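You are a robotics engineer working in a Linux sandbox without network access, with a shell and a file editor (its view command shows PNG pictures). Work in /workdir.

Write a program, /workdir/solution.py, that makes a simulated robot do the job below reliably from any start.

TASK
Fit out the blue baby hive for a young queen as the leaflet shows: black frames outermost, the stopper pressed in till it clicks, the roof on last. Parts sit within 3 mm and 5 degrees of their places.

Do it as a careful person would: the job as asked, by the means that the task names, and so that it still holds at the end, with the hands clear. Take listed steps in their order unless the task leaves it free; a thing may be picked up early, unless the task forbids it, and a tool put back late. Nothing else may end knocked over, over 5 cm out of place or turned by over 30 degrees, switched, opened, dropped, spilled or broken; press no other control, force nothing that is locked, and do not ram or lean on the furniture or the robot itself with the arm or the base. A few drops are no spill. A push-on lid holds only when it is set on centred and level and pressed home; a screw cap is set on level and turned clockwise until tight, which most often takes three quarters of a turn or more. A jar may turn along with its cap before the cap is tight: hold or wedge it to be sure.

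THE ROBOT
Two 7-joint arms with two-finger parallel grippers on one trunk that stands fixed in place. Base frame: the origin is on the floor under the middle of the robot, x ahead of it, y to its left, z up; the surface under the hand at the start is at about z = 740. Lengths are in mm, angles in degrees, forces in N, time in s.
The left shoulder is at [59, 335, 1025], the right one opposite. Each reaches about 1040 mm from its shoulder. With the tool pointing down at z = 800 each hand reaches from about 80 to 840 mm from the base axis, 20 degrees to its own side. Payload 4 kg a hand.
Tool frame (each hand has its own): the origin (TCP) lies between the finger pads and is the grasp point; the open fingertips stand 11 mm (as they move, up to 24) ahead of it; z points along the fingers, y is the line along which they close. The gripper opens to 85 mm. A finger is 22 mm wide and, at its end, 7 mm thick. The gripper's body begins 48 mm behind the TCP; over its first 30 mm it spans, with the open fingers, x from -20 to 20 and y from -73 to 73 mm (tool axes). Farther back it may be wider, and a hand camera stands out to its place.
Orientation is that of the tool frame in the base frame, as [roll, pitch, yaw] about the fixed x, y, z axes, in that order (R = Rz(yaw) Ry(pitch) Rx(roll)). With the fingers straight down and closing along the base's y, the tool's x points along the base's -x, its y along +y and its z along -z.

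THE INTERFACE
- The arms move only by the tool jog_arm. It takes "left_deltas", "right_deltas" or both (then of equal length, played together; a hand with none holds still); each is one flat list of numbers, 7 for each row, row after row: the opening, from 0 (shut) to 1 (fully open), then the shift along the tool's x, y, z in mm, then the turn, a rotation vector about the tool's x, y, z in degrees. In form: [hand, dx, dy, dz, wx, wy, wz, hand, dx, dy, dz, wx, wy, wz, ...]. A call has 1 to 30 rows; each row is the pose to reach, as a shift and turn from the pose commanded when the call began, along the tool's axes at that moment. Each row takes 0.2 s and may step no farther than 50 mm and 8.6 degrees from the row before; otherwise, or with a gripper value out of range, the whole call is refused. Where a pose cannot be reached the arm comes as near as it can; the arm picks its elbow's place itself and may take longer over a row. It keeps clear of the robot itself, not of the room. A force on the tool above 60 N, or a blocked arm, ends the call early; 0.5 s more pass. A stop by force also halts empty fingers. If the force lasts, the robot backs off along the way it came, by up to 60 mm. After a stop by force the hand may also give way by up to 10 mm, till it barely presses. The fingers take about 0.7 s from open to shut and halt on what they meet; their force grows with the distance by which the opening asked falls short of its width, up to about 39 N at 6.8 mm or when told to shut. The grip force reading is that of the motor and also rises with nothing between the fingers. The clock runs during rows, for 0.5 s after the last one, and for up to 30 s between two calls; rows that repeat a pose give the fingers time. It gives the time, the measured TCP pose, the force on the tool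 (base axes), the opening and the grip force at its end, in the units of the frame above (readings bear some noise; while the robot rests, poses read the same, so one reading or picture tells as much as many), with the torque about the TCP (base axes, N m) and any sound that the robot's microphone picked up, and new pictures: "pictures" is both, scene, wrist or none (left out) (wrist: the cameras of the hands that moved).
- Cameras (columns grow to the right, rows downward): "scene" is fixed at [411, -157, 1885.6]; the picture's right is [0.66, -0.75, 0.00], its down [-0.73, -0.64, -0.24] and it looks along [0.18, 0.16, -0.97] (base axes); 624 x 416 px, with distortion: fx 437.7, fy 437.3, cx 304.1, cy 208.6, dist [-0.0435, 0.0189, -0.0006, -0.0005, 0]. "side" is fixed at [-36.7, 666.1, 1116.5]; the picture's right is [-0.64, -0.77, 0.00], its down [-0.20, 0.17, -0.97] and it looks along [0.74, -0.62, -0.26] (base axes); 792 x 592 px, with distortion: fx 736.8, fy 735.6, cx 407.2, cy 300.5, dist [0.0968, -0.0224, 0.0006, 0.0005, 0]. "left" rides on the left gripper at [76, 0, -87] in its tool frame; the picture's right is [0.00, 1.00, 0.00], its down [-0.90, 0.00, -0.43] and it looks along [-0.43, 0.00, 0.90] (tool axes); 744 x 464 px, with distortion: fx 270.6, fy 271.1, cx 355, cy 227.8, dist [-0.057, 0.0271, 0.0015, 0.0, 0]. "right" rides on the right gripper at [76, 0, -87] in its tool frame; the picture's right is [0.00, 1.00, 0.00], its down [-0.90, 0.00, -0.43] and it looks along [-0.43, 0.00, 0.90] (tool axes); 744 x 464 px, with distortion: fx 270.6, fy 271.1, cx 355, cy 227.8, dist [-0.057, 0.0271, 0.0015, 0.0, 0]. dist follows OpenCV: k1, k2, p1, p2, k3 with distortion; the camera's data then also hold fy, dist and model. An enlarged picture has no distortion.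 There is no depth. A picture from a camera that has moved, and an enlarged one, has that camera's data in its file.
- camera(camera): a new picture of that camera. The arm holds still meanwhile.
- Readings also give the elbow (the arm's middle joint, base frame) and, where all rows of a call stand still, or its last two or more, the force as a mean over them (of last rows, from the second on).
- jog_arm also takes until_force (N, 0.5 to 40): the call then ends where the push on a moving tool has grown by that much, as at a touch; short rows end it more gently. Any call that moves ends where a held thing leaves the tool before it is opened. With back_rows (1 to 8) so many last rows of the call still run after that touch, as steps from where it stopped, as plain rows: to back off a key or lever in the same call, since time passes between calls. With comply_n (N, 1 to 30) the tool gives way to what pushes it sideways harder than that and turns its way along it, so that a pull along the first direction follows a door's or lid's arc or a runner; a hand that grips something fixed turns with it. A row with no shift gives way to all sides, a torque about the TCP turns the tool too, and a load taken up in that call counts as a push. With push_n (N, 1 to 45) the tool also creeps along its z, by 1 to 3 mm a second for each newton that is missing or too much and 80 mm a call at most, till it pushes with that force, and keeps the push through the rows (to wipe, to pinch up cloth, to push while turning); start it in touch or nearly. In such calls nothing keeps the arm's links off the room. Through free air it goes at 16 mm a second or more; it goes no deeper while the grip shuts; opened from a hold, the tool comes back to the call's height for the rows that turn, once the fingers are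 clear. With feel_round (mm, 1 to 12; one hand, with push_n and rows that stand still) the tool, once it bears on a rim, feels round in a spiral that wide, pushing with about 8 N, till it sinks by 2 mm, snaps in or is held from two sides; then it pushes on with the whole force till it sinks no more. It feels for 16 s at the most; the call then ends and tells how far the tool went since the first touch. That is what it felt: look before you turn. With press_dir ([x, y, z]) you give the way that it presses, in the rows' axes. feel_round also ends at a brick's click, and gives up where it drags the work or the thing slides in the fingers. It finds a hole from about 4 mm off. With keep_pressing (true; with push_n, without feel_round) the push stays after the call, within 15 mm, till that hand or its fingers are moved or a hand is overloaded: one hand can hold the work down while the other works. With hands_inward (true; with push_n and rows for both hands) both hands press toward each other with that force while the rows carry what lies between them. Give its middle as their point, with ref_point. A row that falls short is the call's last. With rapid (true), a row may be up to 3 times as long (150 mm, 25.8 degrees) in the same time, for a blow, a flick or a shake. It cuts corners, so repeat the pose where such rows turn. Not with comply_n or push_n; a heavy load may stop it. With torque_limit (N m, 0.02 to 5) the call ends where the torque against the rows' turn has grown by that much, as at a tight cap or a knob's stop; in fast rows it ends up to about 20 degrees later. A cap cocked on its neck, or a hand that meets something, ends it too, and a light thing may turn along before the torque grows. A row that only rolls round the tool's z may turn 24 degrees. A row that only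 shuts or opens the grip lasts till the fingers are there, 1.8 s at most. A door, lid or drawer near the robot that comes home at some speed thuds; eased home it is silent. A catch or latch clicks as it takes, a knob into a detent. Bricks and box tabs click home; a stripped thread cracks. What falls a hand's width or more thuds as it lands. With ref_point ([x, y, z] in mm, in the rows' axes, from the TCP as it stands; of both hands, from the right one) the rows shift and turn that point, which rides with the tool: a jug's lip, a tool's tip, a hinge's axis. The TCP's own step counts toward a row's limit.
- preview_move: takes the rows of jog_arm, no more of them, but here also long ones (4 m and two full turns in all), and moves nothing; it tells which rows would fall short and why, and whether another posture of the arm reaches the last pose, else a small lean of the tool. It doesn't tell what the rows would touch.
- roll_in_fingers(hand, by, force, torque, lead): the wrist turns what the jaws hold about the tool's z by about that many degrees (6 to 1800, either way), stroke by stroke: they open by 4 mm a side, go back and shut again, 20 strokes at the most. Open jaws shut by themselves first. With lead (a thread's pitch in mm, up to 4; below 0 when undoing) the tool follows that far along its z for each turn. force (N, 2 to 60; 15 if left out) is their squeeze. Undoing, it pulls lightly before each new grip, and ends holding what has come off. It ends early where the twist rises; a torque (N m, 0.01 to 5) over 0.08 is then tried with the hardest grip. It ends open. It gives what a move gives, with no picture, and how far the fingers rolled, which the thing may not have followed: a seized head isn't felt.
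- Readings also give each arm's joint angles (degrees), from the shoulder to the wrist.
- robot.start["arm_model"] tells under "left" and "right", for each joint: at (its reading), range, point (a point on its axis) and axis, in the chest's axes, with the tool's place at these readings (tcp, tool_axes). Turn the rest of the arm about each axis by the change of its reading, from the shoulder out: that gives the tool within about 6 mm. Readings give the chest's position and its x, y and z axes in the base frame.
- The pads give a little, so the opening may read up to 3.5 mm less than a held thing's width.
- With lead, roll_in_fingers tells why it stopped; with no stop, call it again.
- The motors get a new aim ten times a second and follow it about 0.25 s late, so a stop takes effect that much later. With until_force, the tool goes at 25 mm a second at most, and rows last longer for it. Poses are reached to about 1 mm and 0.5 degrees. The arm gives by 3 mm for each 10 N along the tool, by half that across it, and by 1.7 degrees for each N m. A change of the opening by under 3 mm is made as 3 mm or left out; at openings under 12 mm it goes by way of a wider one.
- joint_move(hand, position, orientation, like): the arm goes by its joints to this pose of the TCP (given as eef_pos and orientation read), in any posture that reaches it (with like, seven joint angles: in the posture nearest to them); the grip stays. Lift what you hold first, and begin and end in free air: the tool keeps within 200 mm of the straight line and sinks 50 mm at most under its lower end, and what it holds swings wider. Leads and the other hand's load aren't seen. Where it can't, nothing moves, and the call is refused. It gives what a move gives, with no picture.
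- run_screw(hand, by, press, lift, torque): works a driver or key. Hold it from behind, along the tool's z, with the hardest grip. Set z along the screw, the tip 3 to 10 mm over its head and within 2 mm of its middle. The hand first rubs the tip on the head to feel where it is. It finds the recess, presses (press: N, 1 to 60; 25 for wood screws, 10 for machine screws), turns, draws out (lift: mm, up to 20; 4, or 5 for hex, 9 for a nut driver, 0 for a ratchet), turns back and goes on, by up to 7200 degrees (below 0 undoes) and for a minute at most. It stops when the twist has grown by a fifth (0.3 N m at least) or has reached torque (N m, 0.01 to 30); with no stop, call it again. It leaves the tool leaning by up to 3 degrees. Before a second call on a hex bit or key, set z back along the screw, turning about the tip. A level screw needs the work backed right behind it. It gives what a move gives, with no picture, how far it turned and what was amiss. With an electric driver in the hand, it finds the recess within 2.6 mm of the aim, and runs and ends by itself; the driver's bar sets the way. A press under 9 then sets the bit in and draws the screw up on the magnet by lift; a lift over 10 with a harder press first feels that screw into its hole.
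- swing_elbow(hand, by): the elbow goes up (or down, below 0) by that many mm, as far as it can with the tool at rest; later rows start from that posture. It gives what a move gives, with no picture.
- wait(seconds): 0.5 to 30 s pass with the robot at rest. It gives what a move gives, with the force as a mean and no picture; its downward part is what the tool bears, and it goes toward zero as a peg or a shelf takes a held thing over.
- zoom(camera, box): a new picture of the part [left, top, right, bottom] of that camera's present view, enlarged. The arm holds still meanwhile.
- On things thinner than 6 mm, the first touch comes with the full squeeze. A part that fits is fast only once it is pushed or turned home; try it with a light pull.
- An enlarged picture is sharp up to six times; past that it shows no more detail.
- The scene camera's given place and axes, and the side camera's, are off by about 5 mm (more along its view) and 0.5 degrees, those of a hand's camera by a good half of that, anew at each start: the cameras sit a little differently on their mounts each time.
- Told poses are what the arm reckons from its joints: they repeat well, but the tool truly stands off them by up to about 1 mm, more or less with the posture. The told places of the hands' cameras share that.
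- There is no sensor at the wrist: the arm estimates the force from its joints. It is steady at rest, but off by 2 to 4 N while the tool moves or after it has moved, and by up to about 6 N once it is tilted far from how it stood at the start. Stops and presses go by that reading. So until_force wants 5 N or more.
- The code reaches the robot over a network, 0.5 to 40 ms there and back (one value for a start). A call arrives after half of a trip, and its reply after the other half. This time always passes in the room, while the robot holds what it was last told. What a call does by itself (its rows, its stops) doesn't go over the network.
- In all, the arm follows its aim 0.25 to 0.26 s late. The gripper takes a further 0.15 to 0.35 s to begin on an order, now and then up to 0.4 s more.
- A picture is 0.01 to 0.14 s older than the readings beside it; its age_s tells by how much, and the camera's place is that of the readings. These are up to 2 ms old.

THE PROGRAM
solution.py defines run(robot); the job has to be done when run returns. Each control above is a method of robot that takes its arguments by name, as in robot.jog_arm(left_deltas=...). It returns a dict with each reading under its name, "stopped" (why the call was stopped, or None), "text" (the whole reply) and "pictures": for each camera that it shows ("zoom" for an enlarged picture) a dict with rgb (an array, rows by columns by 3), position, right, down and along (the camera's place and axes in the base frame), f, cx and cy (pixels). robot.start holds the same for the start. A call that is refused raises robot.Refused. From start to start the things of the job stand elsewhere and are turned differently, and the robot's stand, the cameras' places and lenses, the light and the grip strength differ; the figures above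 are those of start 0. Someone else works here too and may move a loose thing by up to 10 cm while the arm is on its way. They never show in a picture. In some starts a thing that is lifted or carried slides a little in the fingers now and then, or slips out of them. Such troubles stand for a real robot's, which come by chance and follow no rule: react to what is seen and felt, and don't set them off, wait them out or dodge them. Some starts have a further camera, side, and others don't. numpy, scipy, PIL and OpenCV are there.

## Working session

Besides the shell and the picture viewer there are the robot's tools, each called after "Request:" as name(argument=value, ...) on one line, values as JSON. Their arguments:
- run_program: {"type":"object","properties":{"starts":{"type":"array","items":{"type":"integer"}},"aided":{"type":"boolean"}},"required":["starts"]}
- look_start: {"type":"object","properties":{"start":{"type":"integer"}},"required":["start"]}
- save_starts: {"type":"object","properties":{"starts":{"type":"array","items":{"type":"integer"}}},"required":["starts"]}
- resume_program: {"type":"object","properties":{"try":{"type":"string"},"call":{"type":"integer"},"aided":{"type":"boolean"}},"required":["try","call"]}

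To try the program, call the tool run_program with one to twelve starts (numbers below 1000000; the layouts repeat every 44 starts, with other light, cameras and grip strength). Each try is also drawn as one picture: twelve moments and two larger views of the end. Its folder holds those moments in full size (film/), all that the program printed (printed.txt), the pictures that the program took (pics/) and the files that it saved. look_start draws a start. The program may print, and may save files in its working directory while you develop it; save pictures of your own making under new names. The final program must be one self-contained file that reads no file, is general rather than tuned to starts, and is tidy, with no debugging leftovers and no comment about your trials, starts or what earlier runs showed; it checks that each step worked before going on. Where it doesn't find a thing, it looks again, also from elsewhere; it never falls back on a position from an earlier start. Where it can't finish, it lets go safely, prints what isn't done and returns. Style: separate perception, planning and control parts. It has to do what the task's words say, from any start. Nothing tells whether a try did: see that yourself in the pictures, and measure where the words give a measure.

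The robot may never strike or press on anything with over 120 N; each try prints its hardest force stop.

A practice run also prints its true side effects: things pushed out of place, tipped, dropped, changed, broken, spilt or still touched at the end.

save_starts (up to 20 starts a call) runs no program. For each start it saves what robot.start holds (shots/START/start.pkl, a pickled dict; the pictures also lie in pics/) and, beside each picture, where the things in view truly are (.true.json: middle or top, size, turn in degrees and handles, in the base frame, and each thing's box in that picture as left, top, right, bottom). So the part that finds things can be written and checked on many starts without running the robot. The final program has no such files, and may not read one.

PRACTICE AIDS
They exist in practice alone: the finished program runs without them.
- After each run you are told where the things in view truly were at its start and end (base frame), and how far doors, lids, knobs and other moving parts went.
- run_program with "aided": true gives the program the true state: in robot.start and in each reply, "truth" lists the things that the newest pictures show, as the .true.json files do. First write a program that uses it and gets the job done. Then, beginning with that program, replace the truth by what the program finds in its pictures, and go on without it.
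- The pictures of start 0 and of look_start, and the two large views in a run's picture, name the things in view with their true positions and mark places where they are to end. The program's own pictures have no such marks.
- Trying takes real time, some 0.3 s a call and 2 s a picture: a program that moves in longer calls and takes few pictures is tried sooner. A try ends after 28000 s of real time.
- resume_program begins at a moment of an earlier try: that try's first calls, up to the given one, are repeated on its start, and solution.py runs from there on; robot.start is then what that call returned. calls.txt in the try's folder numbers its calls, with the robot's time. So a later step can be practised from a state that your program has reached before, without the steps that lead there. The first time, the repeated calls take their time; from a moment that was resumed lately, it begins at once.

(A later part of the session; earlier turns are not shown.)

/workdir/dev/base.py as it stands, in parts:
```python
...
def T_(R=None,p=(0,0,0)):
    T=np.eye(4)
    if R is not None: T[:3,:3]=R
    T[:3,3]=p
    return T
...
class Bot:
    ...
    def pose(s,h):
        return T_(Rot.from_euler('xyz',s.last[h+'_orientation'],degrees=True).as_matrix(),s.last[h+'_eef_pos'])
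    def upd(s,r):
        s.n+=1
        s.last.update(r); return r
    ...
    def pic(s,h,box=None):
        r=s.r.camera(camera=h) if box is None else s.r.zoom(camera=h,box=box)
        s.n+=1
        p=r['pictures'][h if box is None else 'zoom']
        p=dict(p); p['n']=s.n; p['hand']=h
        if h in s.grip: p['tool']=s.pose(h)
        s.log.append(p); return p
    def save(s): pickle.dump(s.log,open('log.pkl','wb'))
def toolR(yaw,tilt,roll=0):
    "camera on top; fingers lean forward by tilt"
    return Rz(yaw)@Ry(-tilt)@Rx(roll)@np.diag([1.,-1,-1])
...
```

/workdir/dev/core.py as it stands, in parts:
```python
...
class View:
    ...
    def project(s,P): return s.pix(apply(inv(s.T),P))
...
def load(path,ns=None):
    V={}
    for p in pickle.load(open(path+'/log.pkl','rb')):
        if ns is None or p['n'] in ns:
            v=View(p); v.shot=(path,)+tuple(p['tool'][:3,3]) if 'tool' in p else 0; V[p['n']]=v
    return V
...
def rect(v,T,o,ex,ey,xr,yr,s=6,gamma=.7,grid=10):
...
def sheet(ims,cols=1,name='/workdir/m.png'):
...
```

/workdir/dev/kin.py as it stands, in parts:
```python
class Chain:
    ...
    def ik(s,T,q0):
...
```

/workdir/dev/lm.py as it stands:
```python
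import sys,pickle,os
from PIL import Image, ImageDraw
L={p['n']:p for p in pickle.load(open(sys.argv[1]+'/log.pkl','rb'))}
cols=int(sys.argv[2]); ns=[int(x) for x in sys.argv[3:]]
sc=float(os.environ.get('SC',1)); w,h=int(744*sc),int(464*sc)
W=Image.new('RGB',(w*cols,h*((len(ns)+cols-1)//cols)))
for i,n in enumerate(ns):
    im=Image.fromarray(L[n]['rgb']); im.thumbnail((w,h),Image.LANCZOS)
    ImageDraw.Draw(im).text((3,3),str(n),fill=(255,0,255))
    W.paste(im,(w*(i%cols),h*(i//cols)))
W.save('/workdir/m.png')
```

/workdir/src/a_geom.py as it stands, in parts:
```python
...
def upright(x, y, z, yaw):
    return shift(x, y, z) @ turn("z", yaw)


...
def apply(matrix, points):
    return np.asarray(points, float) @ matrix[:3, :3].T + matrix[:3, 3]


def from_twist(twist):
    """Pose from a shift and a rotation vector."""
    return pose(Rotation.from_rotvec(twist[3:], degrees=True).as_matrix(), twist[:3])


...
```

```bash
cd /workdir; grep -v -e '^right_' -e chest -e elbow runs/006*/printed.txt | cut -c1-170
```

```text
jm 12.1 [-47.  36. -79. 109.  78.  46. -68.] [-46.0, 33.3, -75.1, 108.9, 76.1, 41.7, -67.3] [-0.51  0.   -0.17] [-0.19  0.3   0.23] None
jm 23.4 [-47.  36. -79. 108.  78.  46. -68.] [-45.8, 33.3, -75.1, 108.8, 76.4, 42.1, -67.9] [-0.46 -0.2  -0.39] [-0.16  0.3   0.08] None
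3 left err [ 0.5  -0.5   1.33] [ 0.22 -0.4  -0.38] None [-0.2, -1.9, -2.0] [5.1, 54.7, -59.7, 75.2, 85.5, 57.4, -72.3]
[721.2, 0.5, 959.4] [179.8, -39.6, -8.5] [-0.5, -2.0, -2.1]
5 left err [ 0.74  0.22 -0.04] [ 0.14 -0.1   0.31] None [0.5, -1.6, -1.8] [5.1, 54.5, -59.6, 75.6, 85.9, 57.2, -72.2]
6 left err [-0.49 -0.89  0.37] [-0.06  0.3   0.08] None [0.1, -1.1, -1.0] [4.8, 54.3, -59.4, 76.5, 86.5, 56.5, -73.3]
7 left err [ 0.19  0.72 -0.36] [-0.15  0.   -0.54] None [0.0, -0.1, -1.2] [5.0, 54.4, -59.6, 75.9, 85.9, 56.9, -73.3]
8 left err [ 0.06 -0.48 -0.34] [ 0.21 -0.1   0.23] None [-1.1, -0.3, -1.3] [5.0, 54.4, -59.5, 75.9, 85.9, 57.0, -72.4]
9 left err [-0.55  1.02  0.59] [ 0.14 -0.1   0.31] None [-0.9, -0.2, -0.9] [5.2, 54.5, -59.4, 75.8, 85.9, 57.1, -72.5]
10 left err [ 0.27 -0.51 -0.29] [-0.21  0.   -0.23] None [-0.3, -0.4, -0.2] [4.6, 54.3, -59.6, 76.2, 85.9, 56.5, -72.9]
11 left err [-0.19  0.    0.23] [-0.21  0.   -0.23] None [-1.0, 0.2, -0.1] [4.8, 54.3, -59.5, 76.1, 85.9, 56.5, -72.9]
12 left err [0.46 0.61 0.39] [0.31 0.   0.23] None [-0.7, 1.0, -0.4] [5.2, 54.4, -59.2, 75.7, 85.8, 57.1, -72.4]
13 left err [ 0.1  -0.43  0.09] [0.04 0.3  0.08] None [-0.2, 0.6, -0.7] [5.0, 54.2, -59.1, 76.3, 86.3, 56.5, -73.2]
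14 left err [ 0.03 -0.07 -0.37] [-0.21  0.   -0.23] None [-0.5, 0.3, -1.2] [4.5, 54.2, -59.4, 76.4, 85.8, 56.3, -72.9]
15 left err [-0.09 -0.33 -0.6 ] [-0.  -0.4  0. ] None [-0.3, 0.4, -0.6] [5.0, 54.3, -59.4, 75.6, 85.2, 57.0, -72.1]
16 left err [ 0.02 -0.15  0.41] [-0.   0.4  0. ] None [-0.9, -0.3, -0.5] [5.4, 56.9, -57.0, 79.0, 90.9, 54.0, -78.5]
17 left err [ 0.75  0.55 -0.29] [-0.04 -0.3  -0.08] None [-1.7, -0.7, -2.9] [5.2, 54.2, -59.0, 75.4, 84.9, 56.8, -72.0]
18 left err [-0.49  0.31  0.5 ] [0.21 0.   0.23] None [-2.3, -0.2, -2.4] [5.7, 56.8, -56.6, 78.5, 90.0, 54.2, -77.7]
45.1
19 left err [ 0.18 -1.19 -0.5 ] [-0.24  0.   -0.08] None [-2.2, 1.4, -2.8] [4.6, 54.4, -59.9, 76.1, 86.1, 56.8, -72.7]
46.2
20 left err [-0.17  0.56  0.12] [0.04 0.1  0.08] None [-2.6, -0.3, -3.0] [-20.2, 52.9, -80.5, 93.2, 76.6, 46.1, -37.9]
tcp [ 579.  -23. 1041.]
21 right err [ 0.34  0.13 -0.32] [ 0.14 -0.03  0.35] None [0.5, 3.7, 3.9] [-34.6, 69.0, -88.9, 124.3, 155.4, 36.5, -91.8]
22 left err [ 0.25 -0.36  0.86] [-0.06 -0.    0.08] None [-3.4, -0.3, -2.4] [-20.2, 53.0, -80.5, 93.1, 76.4, 46.1, -37.6]
85.3 0.0
25 left err [ 0.04 -0.54 -0.75] [0.04 0.1  0.08] None [-3.7, -0.6, -2.3] [-20.4, 52.9, -80.6, 93.2, 76.3, 46.1, -37.6]
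29.9 0.1
28 left err [-0.85  0.37  0.07] [0.04 0.1  0.08] None [-3.2, -0.3, -2.3] [-20.3, 52.8, -80.5, 93.4, 76.5, 46.0, -37.9]
17.9 0.1
31 left err [0.56 0.56 0.47] [ 0.36  0.1  -0.31] None [-2.9, -0.5, -3.6] [-19.9, 52.6, -80.2, 93.2, 76.6, 46.1, -38.5]
3.9 0.0
34 left err [-0.   -0.22 -0.35] [-0.47  0.13 -0.  ] None [-0.8, 0.4, 0.2] [-20.5, 57.5, -86.7, 92.5, 80.9, 52.5, 31.5]
35 left err [-0.03 -0.18 -0.51] [ 0.21 -0.05  0.26] None [-1.3, 0.2, 0.1] [-20.7, 57.2, -86.4, 93.3, 81.8, 51.8, 30.5]
3.9 0.0
38 left err [-0.46  0.41  0.46] [ 0.03  0.28 -0.13] None [-0.9, -0.2, 0.3] [-20.8, 57.5, -86.6, 93.2, 81.5, 51.7, 30.8]
17.9 0.1
41 left err [-0.03  0.04 -0.17] [ 0.31 -0.35 -0.12] None [-1.3, -0.7, -0.7] [-20.5, 57.0, -86.2, 93.4, 82.0, 51.8, 29.7]
29.9 0.1
44 left err [-0.08 -0.64  0.35] [-0.45  0.07 -0.08] None [-0.2, -0.5, -1.6] [-20.4, 57.4, -86.5, 92.4, 80.8, 52.3, 31.5]
85.3 0.1
47 left err [-0.55 -0.2  -0.59] [-0.14  0.3  -0.08] None [-1.2, 0.3, -0.8] [-47.7, 40.9, -84.7, 108.8, 82.8, 51.7, -70.5]
jm 79.1 [-47.  36. -79. 108.  78.  46. -68.] [-46.0, 34.1, -76.1, 108.5, 76.7, 43.2, -67.7] [ 0.35 -0.1  -0.1 ] [-0.1  0.1  0. ] None
tcp [ 858. -118.  937.]
49 right err [-0.17 -0.74 -0.97] [-0.19 -0.23  0.2 ] None [0.2, 2.0, 4.8] [-5.7, 72.7, -50.8, 87.9, 166.8, 65.5, -127.2]
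jm 87.2 [-47.  36. -79. 108.  78.  46. -68.] [-46.2, 34.1, -76.1, 108.5, 76.5, 42.9, -67.5] [0.51 0.2  0.17] [0.14 0.1  0.08] None
59 left err [-0.57  0.59  0.57] [ 0.3  0.  -0. ] None [-0.6, -0.6, -0.5] [-4.8, 62.9, -66.5, 75.5, 94.7, 55.9, -67.6]
60 left err [ 0.25 -0.08  0.21] [-0.3 -0.3 -0. ] None [-2.2, -2.2, -1.4] [-4.8, 67.2, -63.3, 78.0, 100.7, 52.1, -73.2]
61 left err [-0.26  0.38  0.31] [-0.26  0.3   0.08] None [-2.5, -3.8, -2.0] [-4.8, 67.1, -63.0, 78.8, 102.0, 51.7, -74.6]
t: 95.0
left_eef_pos: [772.6, 69.5, 857.6]
left_orientation: [179.8, -40.3, -9.5]
left_ft_force: [-1.9, -3.3, -1.9]
left_mean force: [-2.86, -3.55, -2.02]
left_torque: [0.4, -0.23, 0.3]
left_gripper_width: 9.9
left_gripper_force: 38.4
left_joint angles: [-4.8, 67.1, -63.0, 78.7, 101.9, 51.8, -74.5]
63 left err [ 0.83 -0.31 -0.22] [ 0.29 -0.1  -0.46] None [-0.6, -1.6, -1.6] [-5.0, 65.2, -62.6, 83.5, 102.8, 53.0, -79.5]
t: 96.8
left_eef_pos: [747.7, 69.6, 858.7]
left_orientation: [179.9, -39.9, -8.8]
left_ft_force: [-0.6, -1.6, -1.6]
left_torque: [0.28, -0.35, 0.21]
left_gripper_width: 9.9
left_gripper_force: 39.2
left_joint angles: [-5.0, 65.2, -62.6, 83.5, 102.8, 53.0, -79.5]
left joints allow a turn about the tool's z of: [250.0, -100.0]
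65 left err [-0.15 -0.12 -0.64] [-0.06 -0.    0.08] None [-1.3, -1.7, -1.6] [-5.0, 65.1, -62.6, 83.6, 102.7, 53.0, -79.6]
66 left err [-0.64  0.57  0.12] [ 0.06  0.   -0.08] None [-1.1, 0.6, -2.3] [-6.0, 58.8, -68.3, 79.1, 92.2, 57.9, -69.1]
```

```bash
cd /workdir/dev; cat > f5.py <<'E'
from models import *
V=load('../runs/006_start0'); print(list(V))
O,fix,nu,dims=pickle.load(open('f4.pkl','rb'))
for v in V.values(): v.T=v.told@from_twist(fix[v.pic['hand']])
ims=[]
for n in (24,30,33):
    v=V[n]; ims.append(rect(v,v.pic['other'],(0,0,0),(0,0,1),(1,0,0),(-60,35),(-30,30),s=5,gamma=.5)) if n==24 else None
v=V[30]; ims=[V[30].rgb,V[40].rgb]
for n in (37,40,46):
    v=V[n]; print(apply(inv(v.pic['other']),v.T[:3,3]))
    sx=np.sign(apply(inv(v.pic['other']),v.T[:3,3])[0])
    ims.append(rect(v,v.pic['other'],(11*sx,0,0),(0,1,0),(0,0,1),(-70,70),(-55,35),s=5.3,gamma=.5))
v=V[33]; q=apply(inv(v.pic['other']),v.T[:3,3]); print(q)
ims.append(rect(v,v.pic['other'],(0,np.sign(q[1])*8,0),(1,0,0),(0,0,1),(-70,70),(-55,35),s=5.3,gamma=.5))
sheet(ims,2)
E
python3 f5.py
```

```text
[24, 27, 30, 33, 37, 40, 43, 46, 50, 51, 52, 53, 54, 55, 56, 57, 64, 67]
[ 173.17093207  -29.73728316 -108.04469435]
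[ 174.38324386  -28.70003261 -107.9521648 ]
[ 173.58710202  -26.75541455 -108.70272871]
[  84.80660731  152.54933364 -109.64614795]
```

View /workdir/m.png

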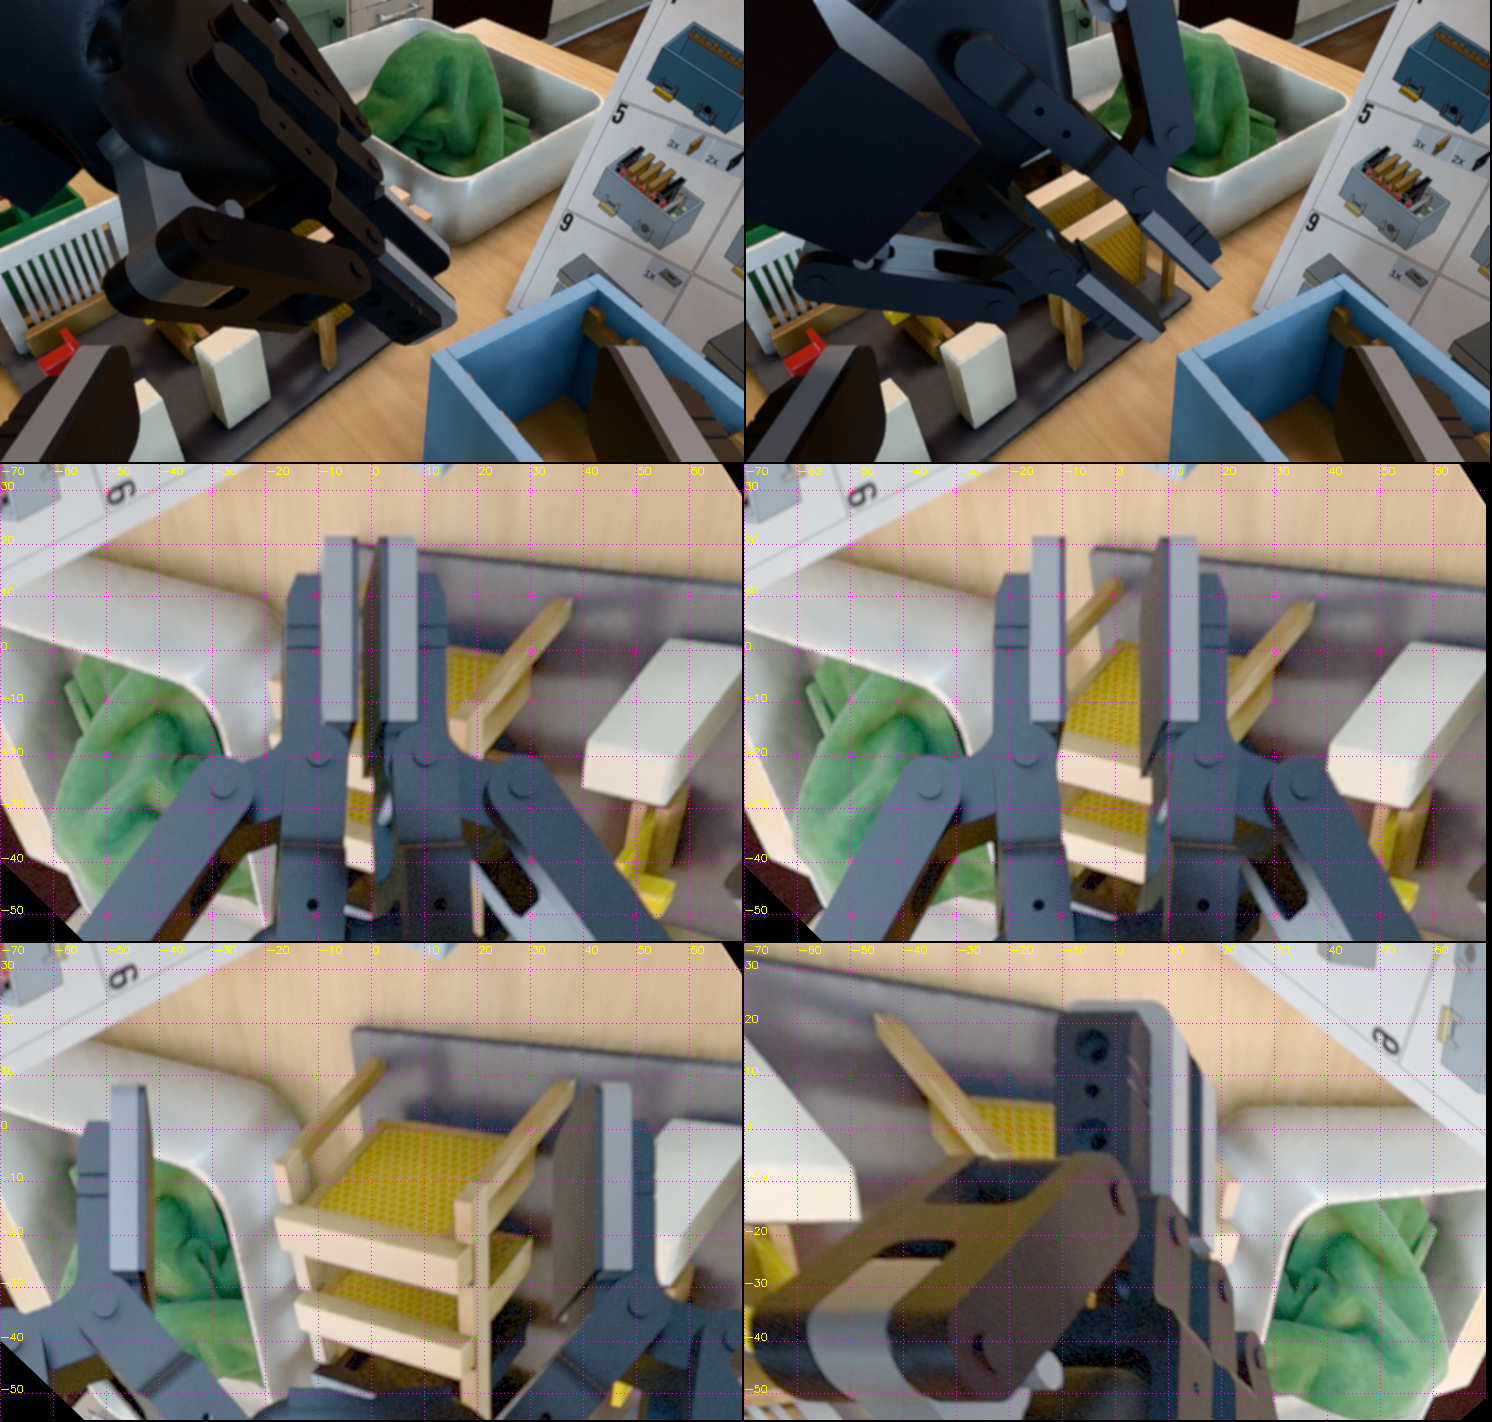

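```bash
cd /workdir; python3 dev/lm.py runs/006_start0 2 52 53 54 55 56 57
```

```text
(no output)
```

View /workdir/m.png

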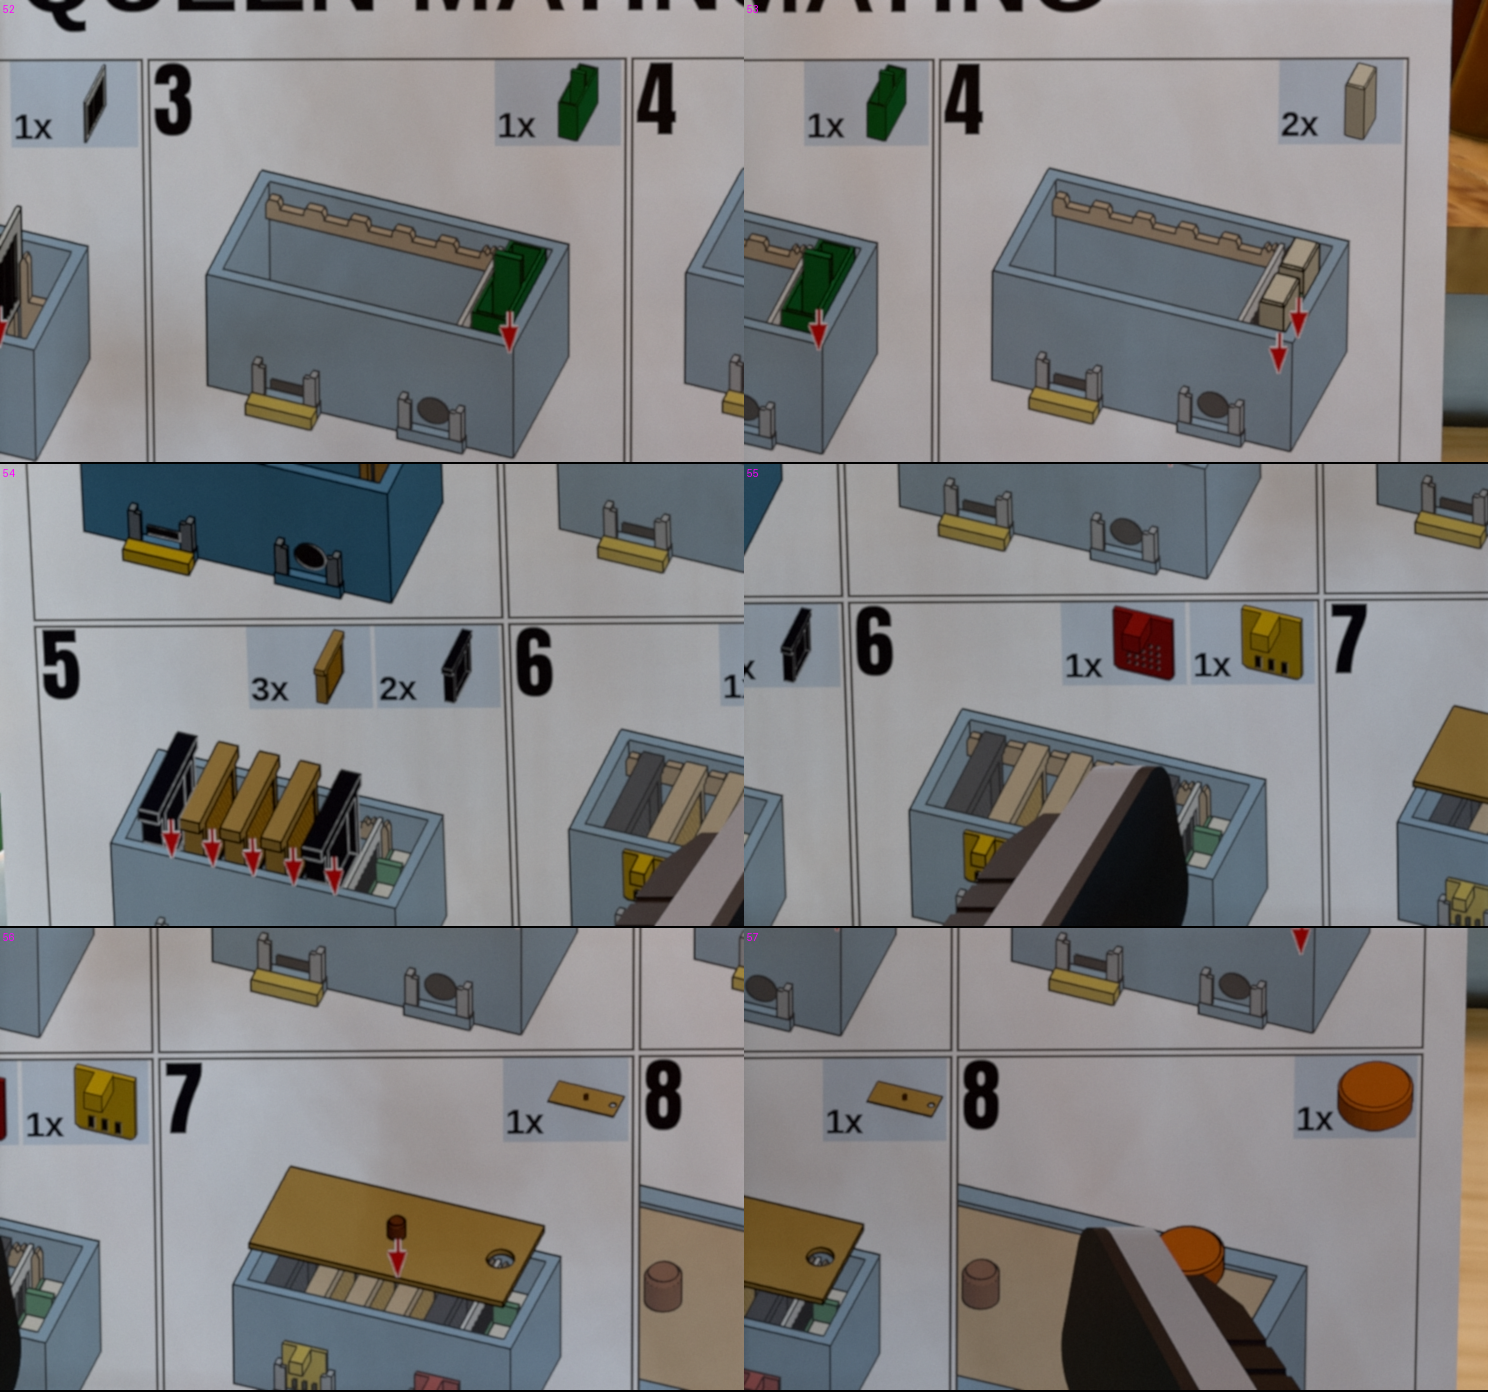

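```bash
cd /workdir/dev; cat > f6.py <<'E'
from models import *
from scipy.optimize import least_squares
V=load('../runs/006_start0')
C=np.array([[-126,63,115],[126,63,115],[126,-63,115],[-126,-63,115],[-126,-63,0],[126,-63,0],[126,63,0]],float)
U={52:[[262,170],[569,244],[513,349],[206,273],[207,385],[512,458],[568,356]],53:[[306,168],[605,241],[549,343],[249,271],[249,381],[547,451],[603,352]]}
ims=[]
for n,u in U.items():
    u=np.array(u,float); im=V[n].img.mean(2)
    def pr(p,X): q=X@p[:6].reshape(3,2)+p[6:8]; return q/(1+(q-[372,232])@p[8:10]*1e-4)[:,None]
    p=least_squares(lambda p:np.r_[(pr(p,C)-u).ravel(),p[8:]*.1],np.r_[1,0,0,-1,0,-1,372,300,0,0]).x
    E=[(0,1),(1,2),(2,3),(3,0),(3,4),(2,5),(1,6),(5,6)]
    X=np.concatenate([C[a]+np.linspace(.05,.95,40)[:,None]*(C[b]-C[a]) for a,b in E])
    from scipy.ndimage import map_coordinates,gaussian_laplace
    from scipy.optimize import minimize
    g=-gaussian_laplace(im,1.2)
    sc=np.r_[[.01]*6,1,1,.1,.1]
    r=minimize(lambda d:map_coordinates(g,pr(p+d*sc,X).T[::-1],order=3).mean(),np.zeros(10),method='Powell'); p=p+r.x*sc
    x0,y0=(440,225) if n==52 else (480,225); k=6
    cr=cv2.resize((255*(V[n].rgb[y0:y0+120,x0:x0+135]/255)**.55).astype(np.uint8),None,fx=k,fy=k,interpolation=cv2.INTER_CUBIC)
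    def vl(x,y,col,lab):
        a=pr(p,np.array([[x,y,z] for z in np.arange(85,160,2.)])); a=((a-[x0,y0])+.5)*k-.5
        for q in a: cv2.circle(cr,(int(q[0]),int(q[1])),1,col,-1)
        cv2.putText(cr,lab,(int(a[-1,0])-8,max(12,int(a[-1,1]))),0,.45,col)
    for x in (90,100,110): vl(x,-3 if n==52 else -39.5,(255,0,255),str(x))
    if n==52:
        for x in (80,90,110): vl(x,44,(255,255,0),str(x))
        for x in (80,): vl(x,-44,(0,255,255),str(x))
    else:
        for x in (90,100,110): vl(x,39.5,(255,0,0),str(x))
    vl(126,-63,(255,255,255),''); vl(116,53,(255,255,255),'')
    ims.append(cr)
sheet(ims,2)
E
python3 f6.py
```

```text
(no output)
```

View /workdir/m.png

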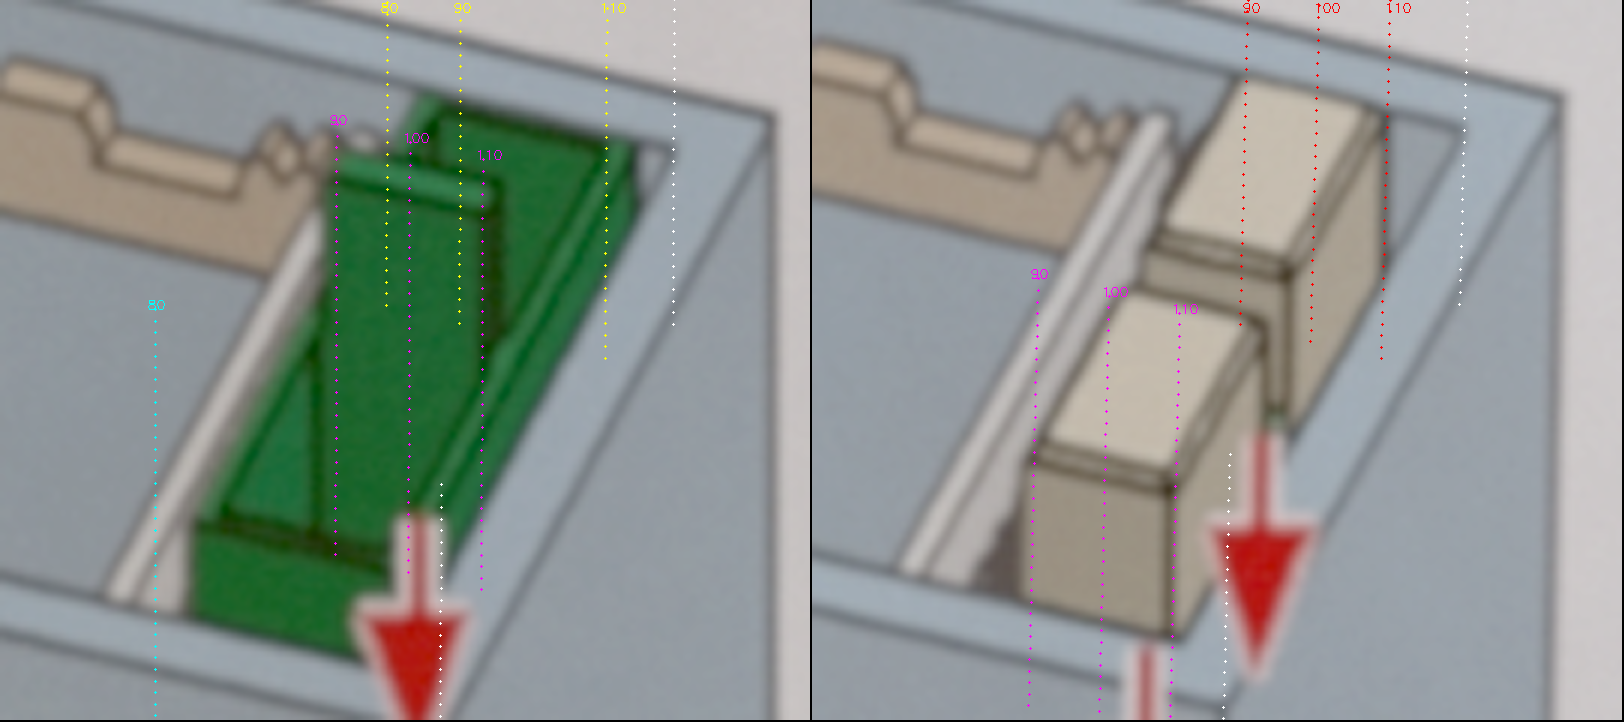

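```bash
cd /workdir; cat dev/base.py dev/kin.py > solution.py; cat >> solution.py <<'E'
np.set_printoptions(suppress=True,linewidth=200)
def run(robot):
    b=Bot(robot); st=robot.start; h='left'
    C={h:Chain(st['arm_model'][h],np.array(st['chest position'])) for h in('left','right')}
    T=T_(toolR(0,40),[600,30,900]); q,e=C[h].ik(T,(-45,40,-70,110,85,45,-75))
    b.upd(robot.joint_move(hand=h,position=[float(x) for x in T[:3,3]+[0,0,100]],orientation=[float(x) for x in Rot.from_matrix(T[:3,:3]).as_euler('xyz',degrees=True)],like=[float(x) for x in q]))
    cmd=[T_(None,[0,0,100])@T]
    def go(G,n=1,hold=1,g=0.,tag='',**kw):
        D=np.linalg.inv(cmd[0])@G; w=Rot.from_matrix(D[:3,:3]).as_rotvec(degrees=True); d=D[:3,3]; rows=[]
        for i in list(range(1,n+1))+[n]*hold: rows+=[g,*(d*i/n),*(w*i/n)]
        r=b.upd(robot.jog_arm(left_deltas=[float(x) for x in rows],**kw)); cmd[0]=G
        P=b.pose(h); print(tag,r['t'],(P[:3,3]-G[:3,3]).round(1),Rot.from_matrix(P[:3,:3]@G[:3,:3].T).as_rotvec(degrees=True).round(2),r['left_ft_force'],r['stopped'])
        return r
    go(T,3)
    for i in range(6): go(T,tag='same')
    for i in range(8): go(T_(None,[0,0,-2*i])@T,tag='2mm')
    for i in range(4): go(T_(None,[0,0,-14+2*i])@T,hold=5,tag='hold')
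    for i in range(4): go(T_(None,[0,.3*i,-8])@T,tag='.3')
    G=T_(None,[0,0,-120])@T; go(G,4)
    for k in range(2):
        r=go(T_(None,[0,0,-25])@G,10,until_force=5,tag='touch'); print(r['text'][:200].replace('\n','|'),[k for k in r if 'left' not in k and 'right' not in k],b.pose(h)[:3,3])
        cmd[0]=b.pose(h); go(cmd[0],tag='stay'); go(G,2,tag='up')
    r=go(T_(None,[0,0,-25])@G,1,until_force=5,tag='fast');print(b.pose(h)[:3,3]); cmd[0]=b.pose(h); go(G,2,tag='up')
    r=robot.preview_move(left_deltas=[0,0,0,600,0,0,0]); print(r)
    r=robot.preview_move(left_deltas=[0,0,0,-10,0,0,0]); print(r)
E
```

```text
(no output)
```

Request:
run_program(starts=[0])

```text
start 0: the program ran to its end; ended at 51 s after 35 calls; force stops 0; side effects: none; picture: runs/007_start0/film.png
truly, at the start (base frame, mm): baby hive middle [741.0, -49.0, 797.0], turned -99.0 degrees; queen excluder middle [592.0, 346.0, 796.0], turned -86.0 degrees; feeder middle [586.0, 415.0, 796.0], turned -86.0 degrees; fondant block middle [643.0, 196.0, 784.0], turned -86.0 degrees; entrance slide middle [630.0, 278.0, 774.0], turned -86.0 degrees; fondant block middle [573.0, 191.0, 784.0], turned -86.0 degrees; vent slide middle [560.0, 272.0, 774.0], turned -86.0 degrees; foundation frame middle [749.0, 365.0, 800.0], turned -86.0 degrees; comb frame middle [745.0, 415.0, 800.0], turned -86.0 degrees; comb frame middle [756.0, 265.0, 800.0], turned -86.0 degrees; comb frame middle [760.0, 215.0, 800.0], turned -86.0 degrees; foundation frame middle [752.0, 315.0, 800.0], turned -86.0 degrees; inner cover middle [591.0, -344.0, 759.0], turned -85.0 degrees; hive roof middle [751.0, -354.0, 777.0], turned -85.0 degrees; feed hole stopper middle [605.0, -494.0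, 757.0], turned -85.0 degrees; comb board middle [675.0, 309.0, 787.0], turned -86.0 degrees
truly, at the end (base frame, mm): baby hive middle [741.0, -49.0, 797.0], turned -99.0 degrees; queen excluder middle [592.0, 346.0, 796.0], turned -86.0 degrees; feeder middle [586.0, 415.0, 796.0], turned -86.0 degrees; fondant block middle [643.0, 196.0, 784.0], turned -86.0 degrees; entrance slide middle [630.0, 278.0, 774.0], turned -86.0 degrees; fondant block middle [573.0, 191.0, 784.0], turned -86.0 degrees; vent slide middle [560.0, 272.0, 774.0], turned -86.0 degrees; foundation frame middle [749.0, 365.0, 800.0], turned -86.0 degrees; comb frame middle [745.0, 415.0, 800.0], turned -86.0 degrees; comb frame middle [756.0, 265.0, 800.0], turned -86.0 degrees; comb frame middle [760.0, 215.0, 800.0], turned -86.0 degrees; foundation frame middle [752.0, 315.0, 800.0], turned -86.0 degrees; inner cover middle [591.0, -344.0, 759.0], turned -85.0 degrees; hive roof middle [751.0, -354.0, 777.0], turned -85.0 degrees; feed hole stopper middle [605.0, -494.0, 757.0], turned -85.0 degrees; comb board middle [675.0, 309.0, 787.0], turned -86.0 degrees
ld 34.3 [-0.2  0.3 -0.2] [ 0.08 -0.1  -0.14] [0.2, -0.3, -1.3] None
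.3 35.2 [-0.2  0.3 -0.1] [ 0.08 -0.2  -0.14] [0.2, -0.3, -1.3] None
.3 36.2 [-0.2  0.  -0.1] [ 0.08 -0.2  -0.14] [0.3, -0.3, -1.4] None
.3 37.1 [-0.2 -0.3 -0.1] [ 0.08 -0.2  -0.14] [0.2, -0.3, -1.3] None
.3 38.0 [-0.2  0.5  0. ] [ 0.08 -0.2  -0.14] [-0.1, -1.0, -1.2] None
 39.5 [-0.2 -0.3  0.5] [ 0.15 -0.2  -0.07] [-1.0, -0.3, -2.8] None
touch 41.8 [ 0.1 -0.3  9.7] [ 0.15 -0.1  -0.07] [-2.2, 0.3, -2.6] stopped in row 9 (left hand): the force on the tool changed by as much as was asked; the commanded pose now lies on the row's line, as far along as the tool got
t: 41.8|left_eef_pos: [600.1, 29.7, 764.7]|left_orientation: [-179.8, -40.1, -0.2]|left_ft_force: [-2.2, 0.3, -2.6]|left_torque: [-0.01, -0.46, 0.17]|left_gripper_width: 0.0|left_gripper_force: 31.5|l ['stopped', 'text', 't', 'chest position', 'chest axes', 'pictures'] [600.1  29.7 764.7]
stay 42.7 [0.1 0.1 0. ] [-0.  -0.   0.1] [-2.0, 0.0, -2.7] None
up 43.8 [-0.2  0.3 -0.3] [-0.23  0.2  -0.09] [-2.2, 0.5, -2.7] None
touch 46.1 [-0.1  0.   9.6] [-0.23  0.2  -0.09] [-1.8, 0.6, -1.3] stopped in row 9 (left hand): the force on the tool changed by as much as was asked; the commanded pose now lies on the row's line, as far along as the tool got
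t: 46.1|left_eef_pos: [599.9, 30.0, 764.6]|left_orientation: [179.7, -39.8, 0.1]|left_ft_force: [-1.8, 0.6, -1.3]|left_torque: [0.2, -0.26, 0.05]|left_gripper_width: 0.0|left_gripper_force: 31.3|left_ ['stopped', 'text', 't', 'chest position', 'chest axes', 'pictures'] [599.9  30.  764.6]
stay 47.0 [0.2 0.  0. ] [0. 0. 0.] [-1.7, 0.6, -1.4] None
up 48.1 [-0.3  0.   0. ] [ 0.15 -0.2  -0.07] [-0.3, 1.6, -3.8] None
fast 49.7 [-0.6  0.4  9.6] [ 0.15 -0.1  -0.07] [-0.5, 1.1, -1.4] stopped in row 1 (left hand): the force on the tool changed by as much as was asked; the commanded pose now lies on the row's line, as far along as the tool got
[599.4  30.4 764.6]
up 50.8 [ 0.  -0.2 -0.1] [ 0.15 -0.1  -0.07] [-0.9, 0.1, -3.3] None
{'stopped': None, 'text': 'left hand would fall short: row 1 (row 1: joint 4 at its end (1 is at the shoulder); short by 205.0 mm and 0.0 degrees; no clear posture reaches the last pose from here)', 'left hand would fall short': 'row 1 (row 1: joint 4 at its end (1 is at the shoulder); short by 205.0 mm and 0.0 degrees; no clear posture reaches the last pose from here)', 'pictures': {}}
{'stopped': None, 'text': 'every row is in reach', 'every row is in reach': '', 'pictures': {}}
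```

```bash
cd /workdir; head -12 runs/007*/printed.txt | cut -c1-170
```

```text
 14.7 [-0.6 -0.2 -0.3] [ 0.15 -0.2  -0.07] [-0.1, -0.4, -1.1] None
same 15.6 [-0.4 -0.1  0.2] [ 0.08 -0.2  -0.14] [0.0, -0.3, -1.4] None
same 16.5 [-0.4 -0.1  0.1] [ 0.08 -0.2  -0.14] [-0.2, -0.5, -1.3] None
same 17.4 [-0.4 -0.1  0.1] [ 0.08 -0.2  -0.14] [-0.2, -0.5, -1.3] None
same 18.4 [-0.4 -0.1  0.1] [ 0.08 -0.2  -0.14] [-0.2, -0.5, -1.3] None
same 19.3 [-0.4 -0.1  0.1] [ 0.08 -0.2  -0.14] [-0.1, -0.5, -1.4] None
same 20.2 [-0.4 -0.1  0.1] [ 0.08 -0.2  -0.14] [0.0, -0.4, -1.5] None
2mm 21.1 [-0.4 -0.1  0.1] [ 0.08 -0.2  -0.14] [-0.3, -0.6, -1.4] None
2mm 22.0 [ 0.  -0.2 -0.2] [ 0.08 -0.1  -0.14] [0.0, -0.4, -0.7] None
2mm 22.9 [ 0.  -0.1  0. ] [ 0.08 -0.1  -0.14] [0.3, -0.3, -0.5] None
2mm 23.8 [-0.1 -0.2 -0.3] [ 0.15 -0.1  -0.07] [0.0, -0.6, -0.4] None
2mm 24.8 [ 0.1 -0.1 -0.3] [ 0.08 -0.1  -0.14] [0.0, -0.1, -0.9] None
```

```bash
cd /workdir/dev; cat > col.py <<'E'
from core import *
import json,glob
np.set_printoptions(suppress=True,linewidth=220)
pts={'baby hive':(0,11+58,57),'feeder':(0,0,-5),'fondant block':(0,0,36),'entrance slide':(0,0,26),'vent slide':(0,0,26),'comb frame':(0,0,42),'foundation frame':(0,0,42),'inner cover':(-60,0,-5),'hive roof':(0,-40,11),'feed hole stopper':(0,0,9),'comb board':(60,-70,-39),'queen excluder':(0,0,0)}
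out={k:[] for k in list(pts)+['table']}
for s in range(20):
    st=pickle.load(open(f'../shots/{s}/start.pkl','rb'))
    for c in('left','right','scene'):
        v=View(st['pictures'][c])
        for t in json.load(open(f'../shots/{s}/pics/000_{c}.true.json'))['things']:
            if t['name'] not in pts: continue
            for name,p in [(t['name'],pts[t['name']])]+([('table',(0,-130,-57))] if t['name']=='baby hive' else []):
                P=apply(upright(*t['centre'],t['yaw']),p); u=np.round(v.project(P)).astype(int)
                if c=='scene' and name not in('hive roof','inner cover','table','feed hole stopper','comb board'): continue
                if c!='scene' and u[1]>275: continue
                if 2<u[0]<v.rgb.shape[1]-2 and 2<u[1]<v.rgb.shape[0]-2: out[name].append(np.median(v.rgb[u[1]-1:u[1]+2,u[0]-1:u[0]+2].reshape(-1,3),0))
for k,a in out.items():
    if not a: continue
    a=np.array(a); L=np.log(a+8); ch=np.c_[L[:,0]-L[:,1],L[:,2]-L[:,1],a.max(1)]
    print(k,len(a),np.median(a,0),*[np.percentile(ch[:,i],[10,25,50,75,90]).round(2) for i in range(3)])
W=Image.new('RGB',(372*4,232*5))
for s in range(20): W.paste(Image.open(f'../shots/{s}/pics/000_{"right" if s%2 else "left"}.png').resize((372,232),Image.LANCZOS),(372*(s%4),232*(s//4)))
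W.save('../m.png')
E
python3 col.py
```

```text
feeder 21 [34. 90. 48.] [-1.42 -1.1  -0.81 -0.06 -0.02] [-1.07 -0.98 -0.56 -0.06 -0.  ] [ 16.  25.  90. 170. 233.]
fondant block 45 [240. 221. 196.] [0.03 0.04 0.06 0.08 0.1 ] [-0.15 -0.14 -0.11 -0.09 -0.08] [217.4 227.  240.  254.  255. ]
entrance slide 23 [223. 175.  34.] [0.2  0.22 0.24 0.26 0.26] [-2.15 -1.68 -1.3  -1.05 -0.61] [171.6 206.5 223.  242.  253. ]
vent slide 33 [175.  49.  29.] [0.8  0.94 1.19 1.39 1.44] [-0.64 -0.49 -0.41 -0.23 -0.18] [144.  159.  175.  203.  219.8]
inner cover 51 [187. 143.  82.] [0.06 0.22 0.25 0.29 0.32] [-0.65 -0.57 -0.52 -0.46 -0.02] [158. 172. 187. 198. 225.]
hive roof 20 [132.  129.5 131.5] [-0.02 -0.01  0.01  0.04  0.08] [-0.04 -0.02  0.01  0.03  0.04] [115.   126.25 137.   141.   143.1 ]
feed hole stopper 40 [193.5  99.5  14. ] [0.31 0.6  0.65 0.67 0.68] [-1.94 -1.86 -1.64 -1.28 -0.62] [151.2  178.5  193.5  206.25 220.7 ]
comb board 30 [89.5 81.5 75. ] [0.03 0.06 0.1  0.12 0.16] [-0.14 -0.11 -0.1  -0.07 -0.05] [ 55.8   68.25  89.5  176.25 221.9 ]
queen excluder 24 [145.5 149.5 143.5] [-0.07 -0.05 -0.02  0.01  0.04] [-0.08 -0.05 -0.03  0.    0.02] [103.5  132.25 150.5  177.   200.4 ]
table 53 [186. 147.  99.] [0.18 0.2  0.23 0.25 0.26] [-0.47 -0.44 -0.38 -0.34 -0.29] [153.6 166.  186.  201.  221.8]
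```

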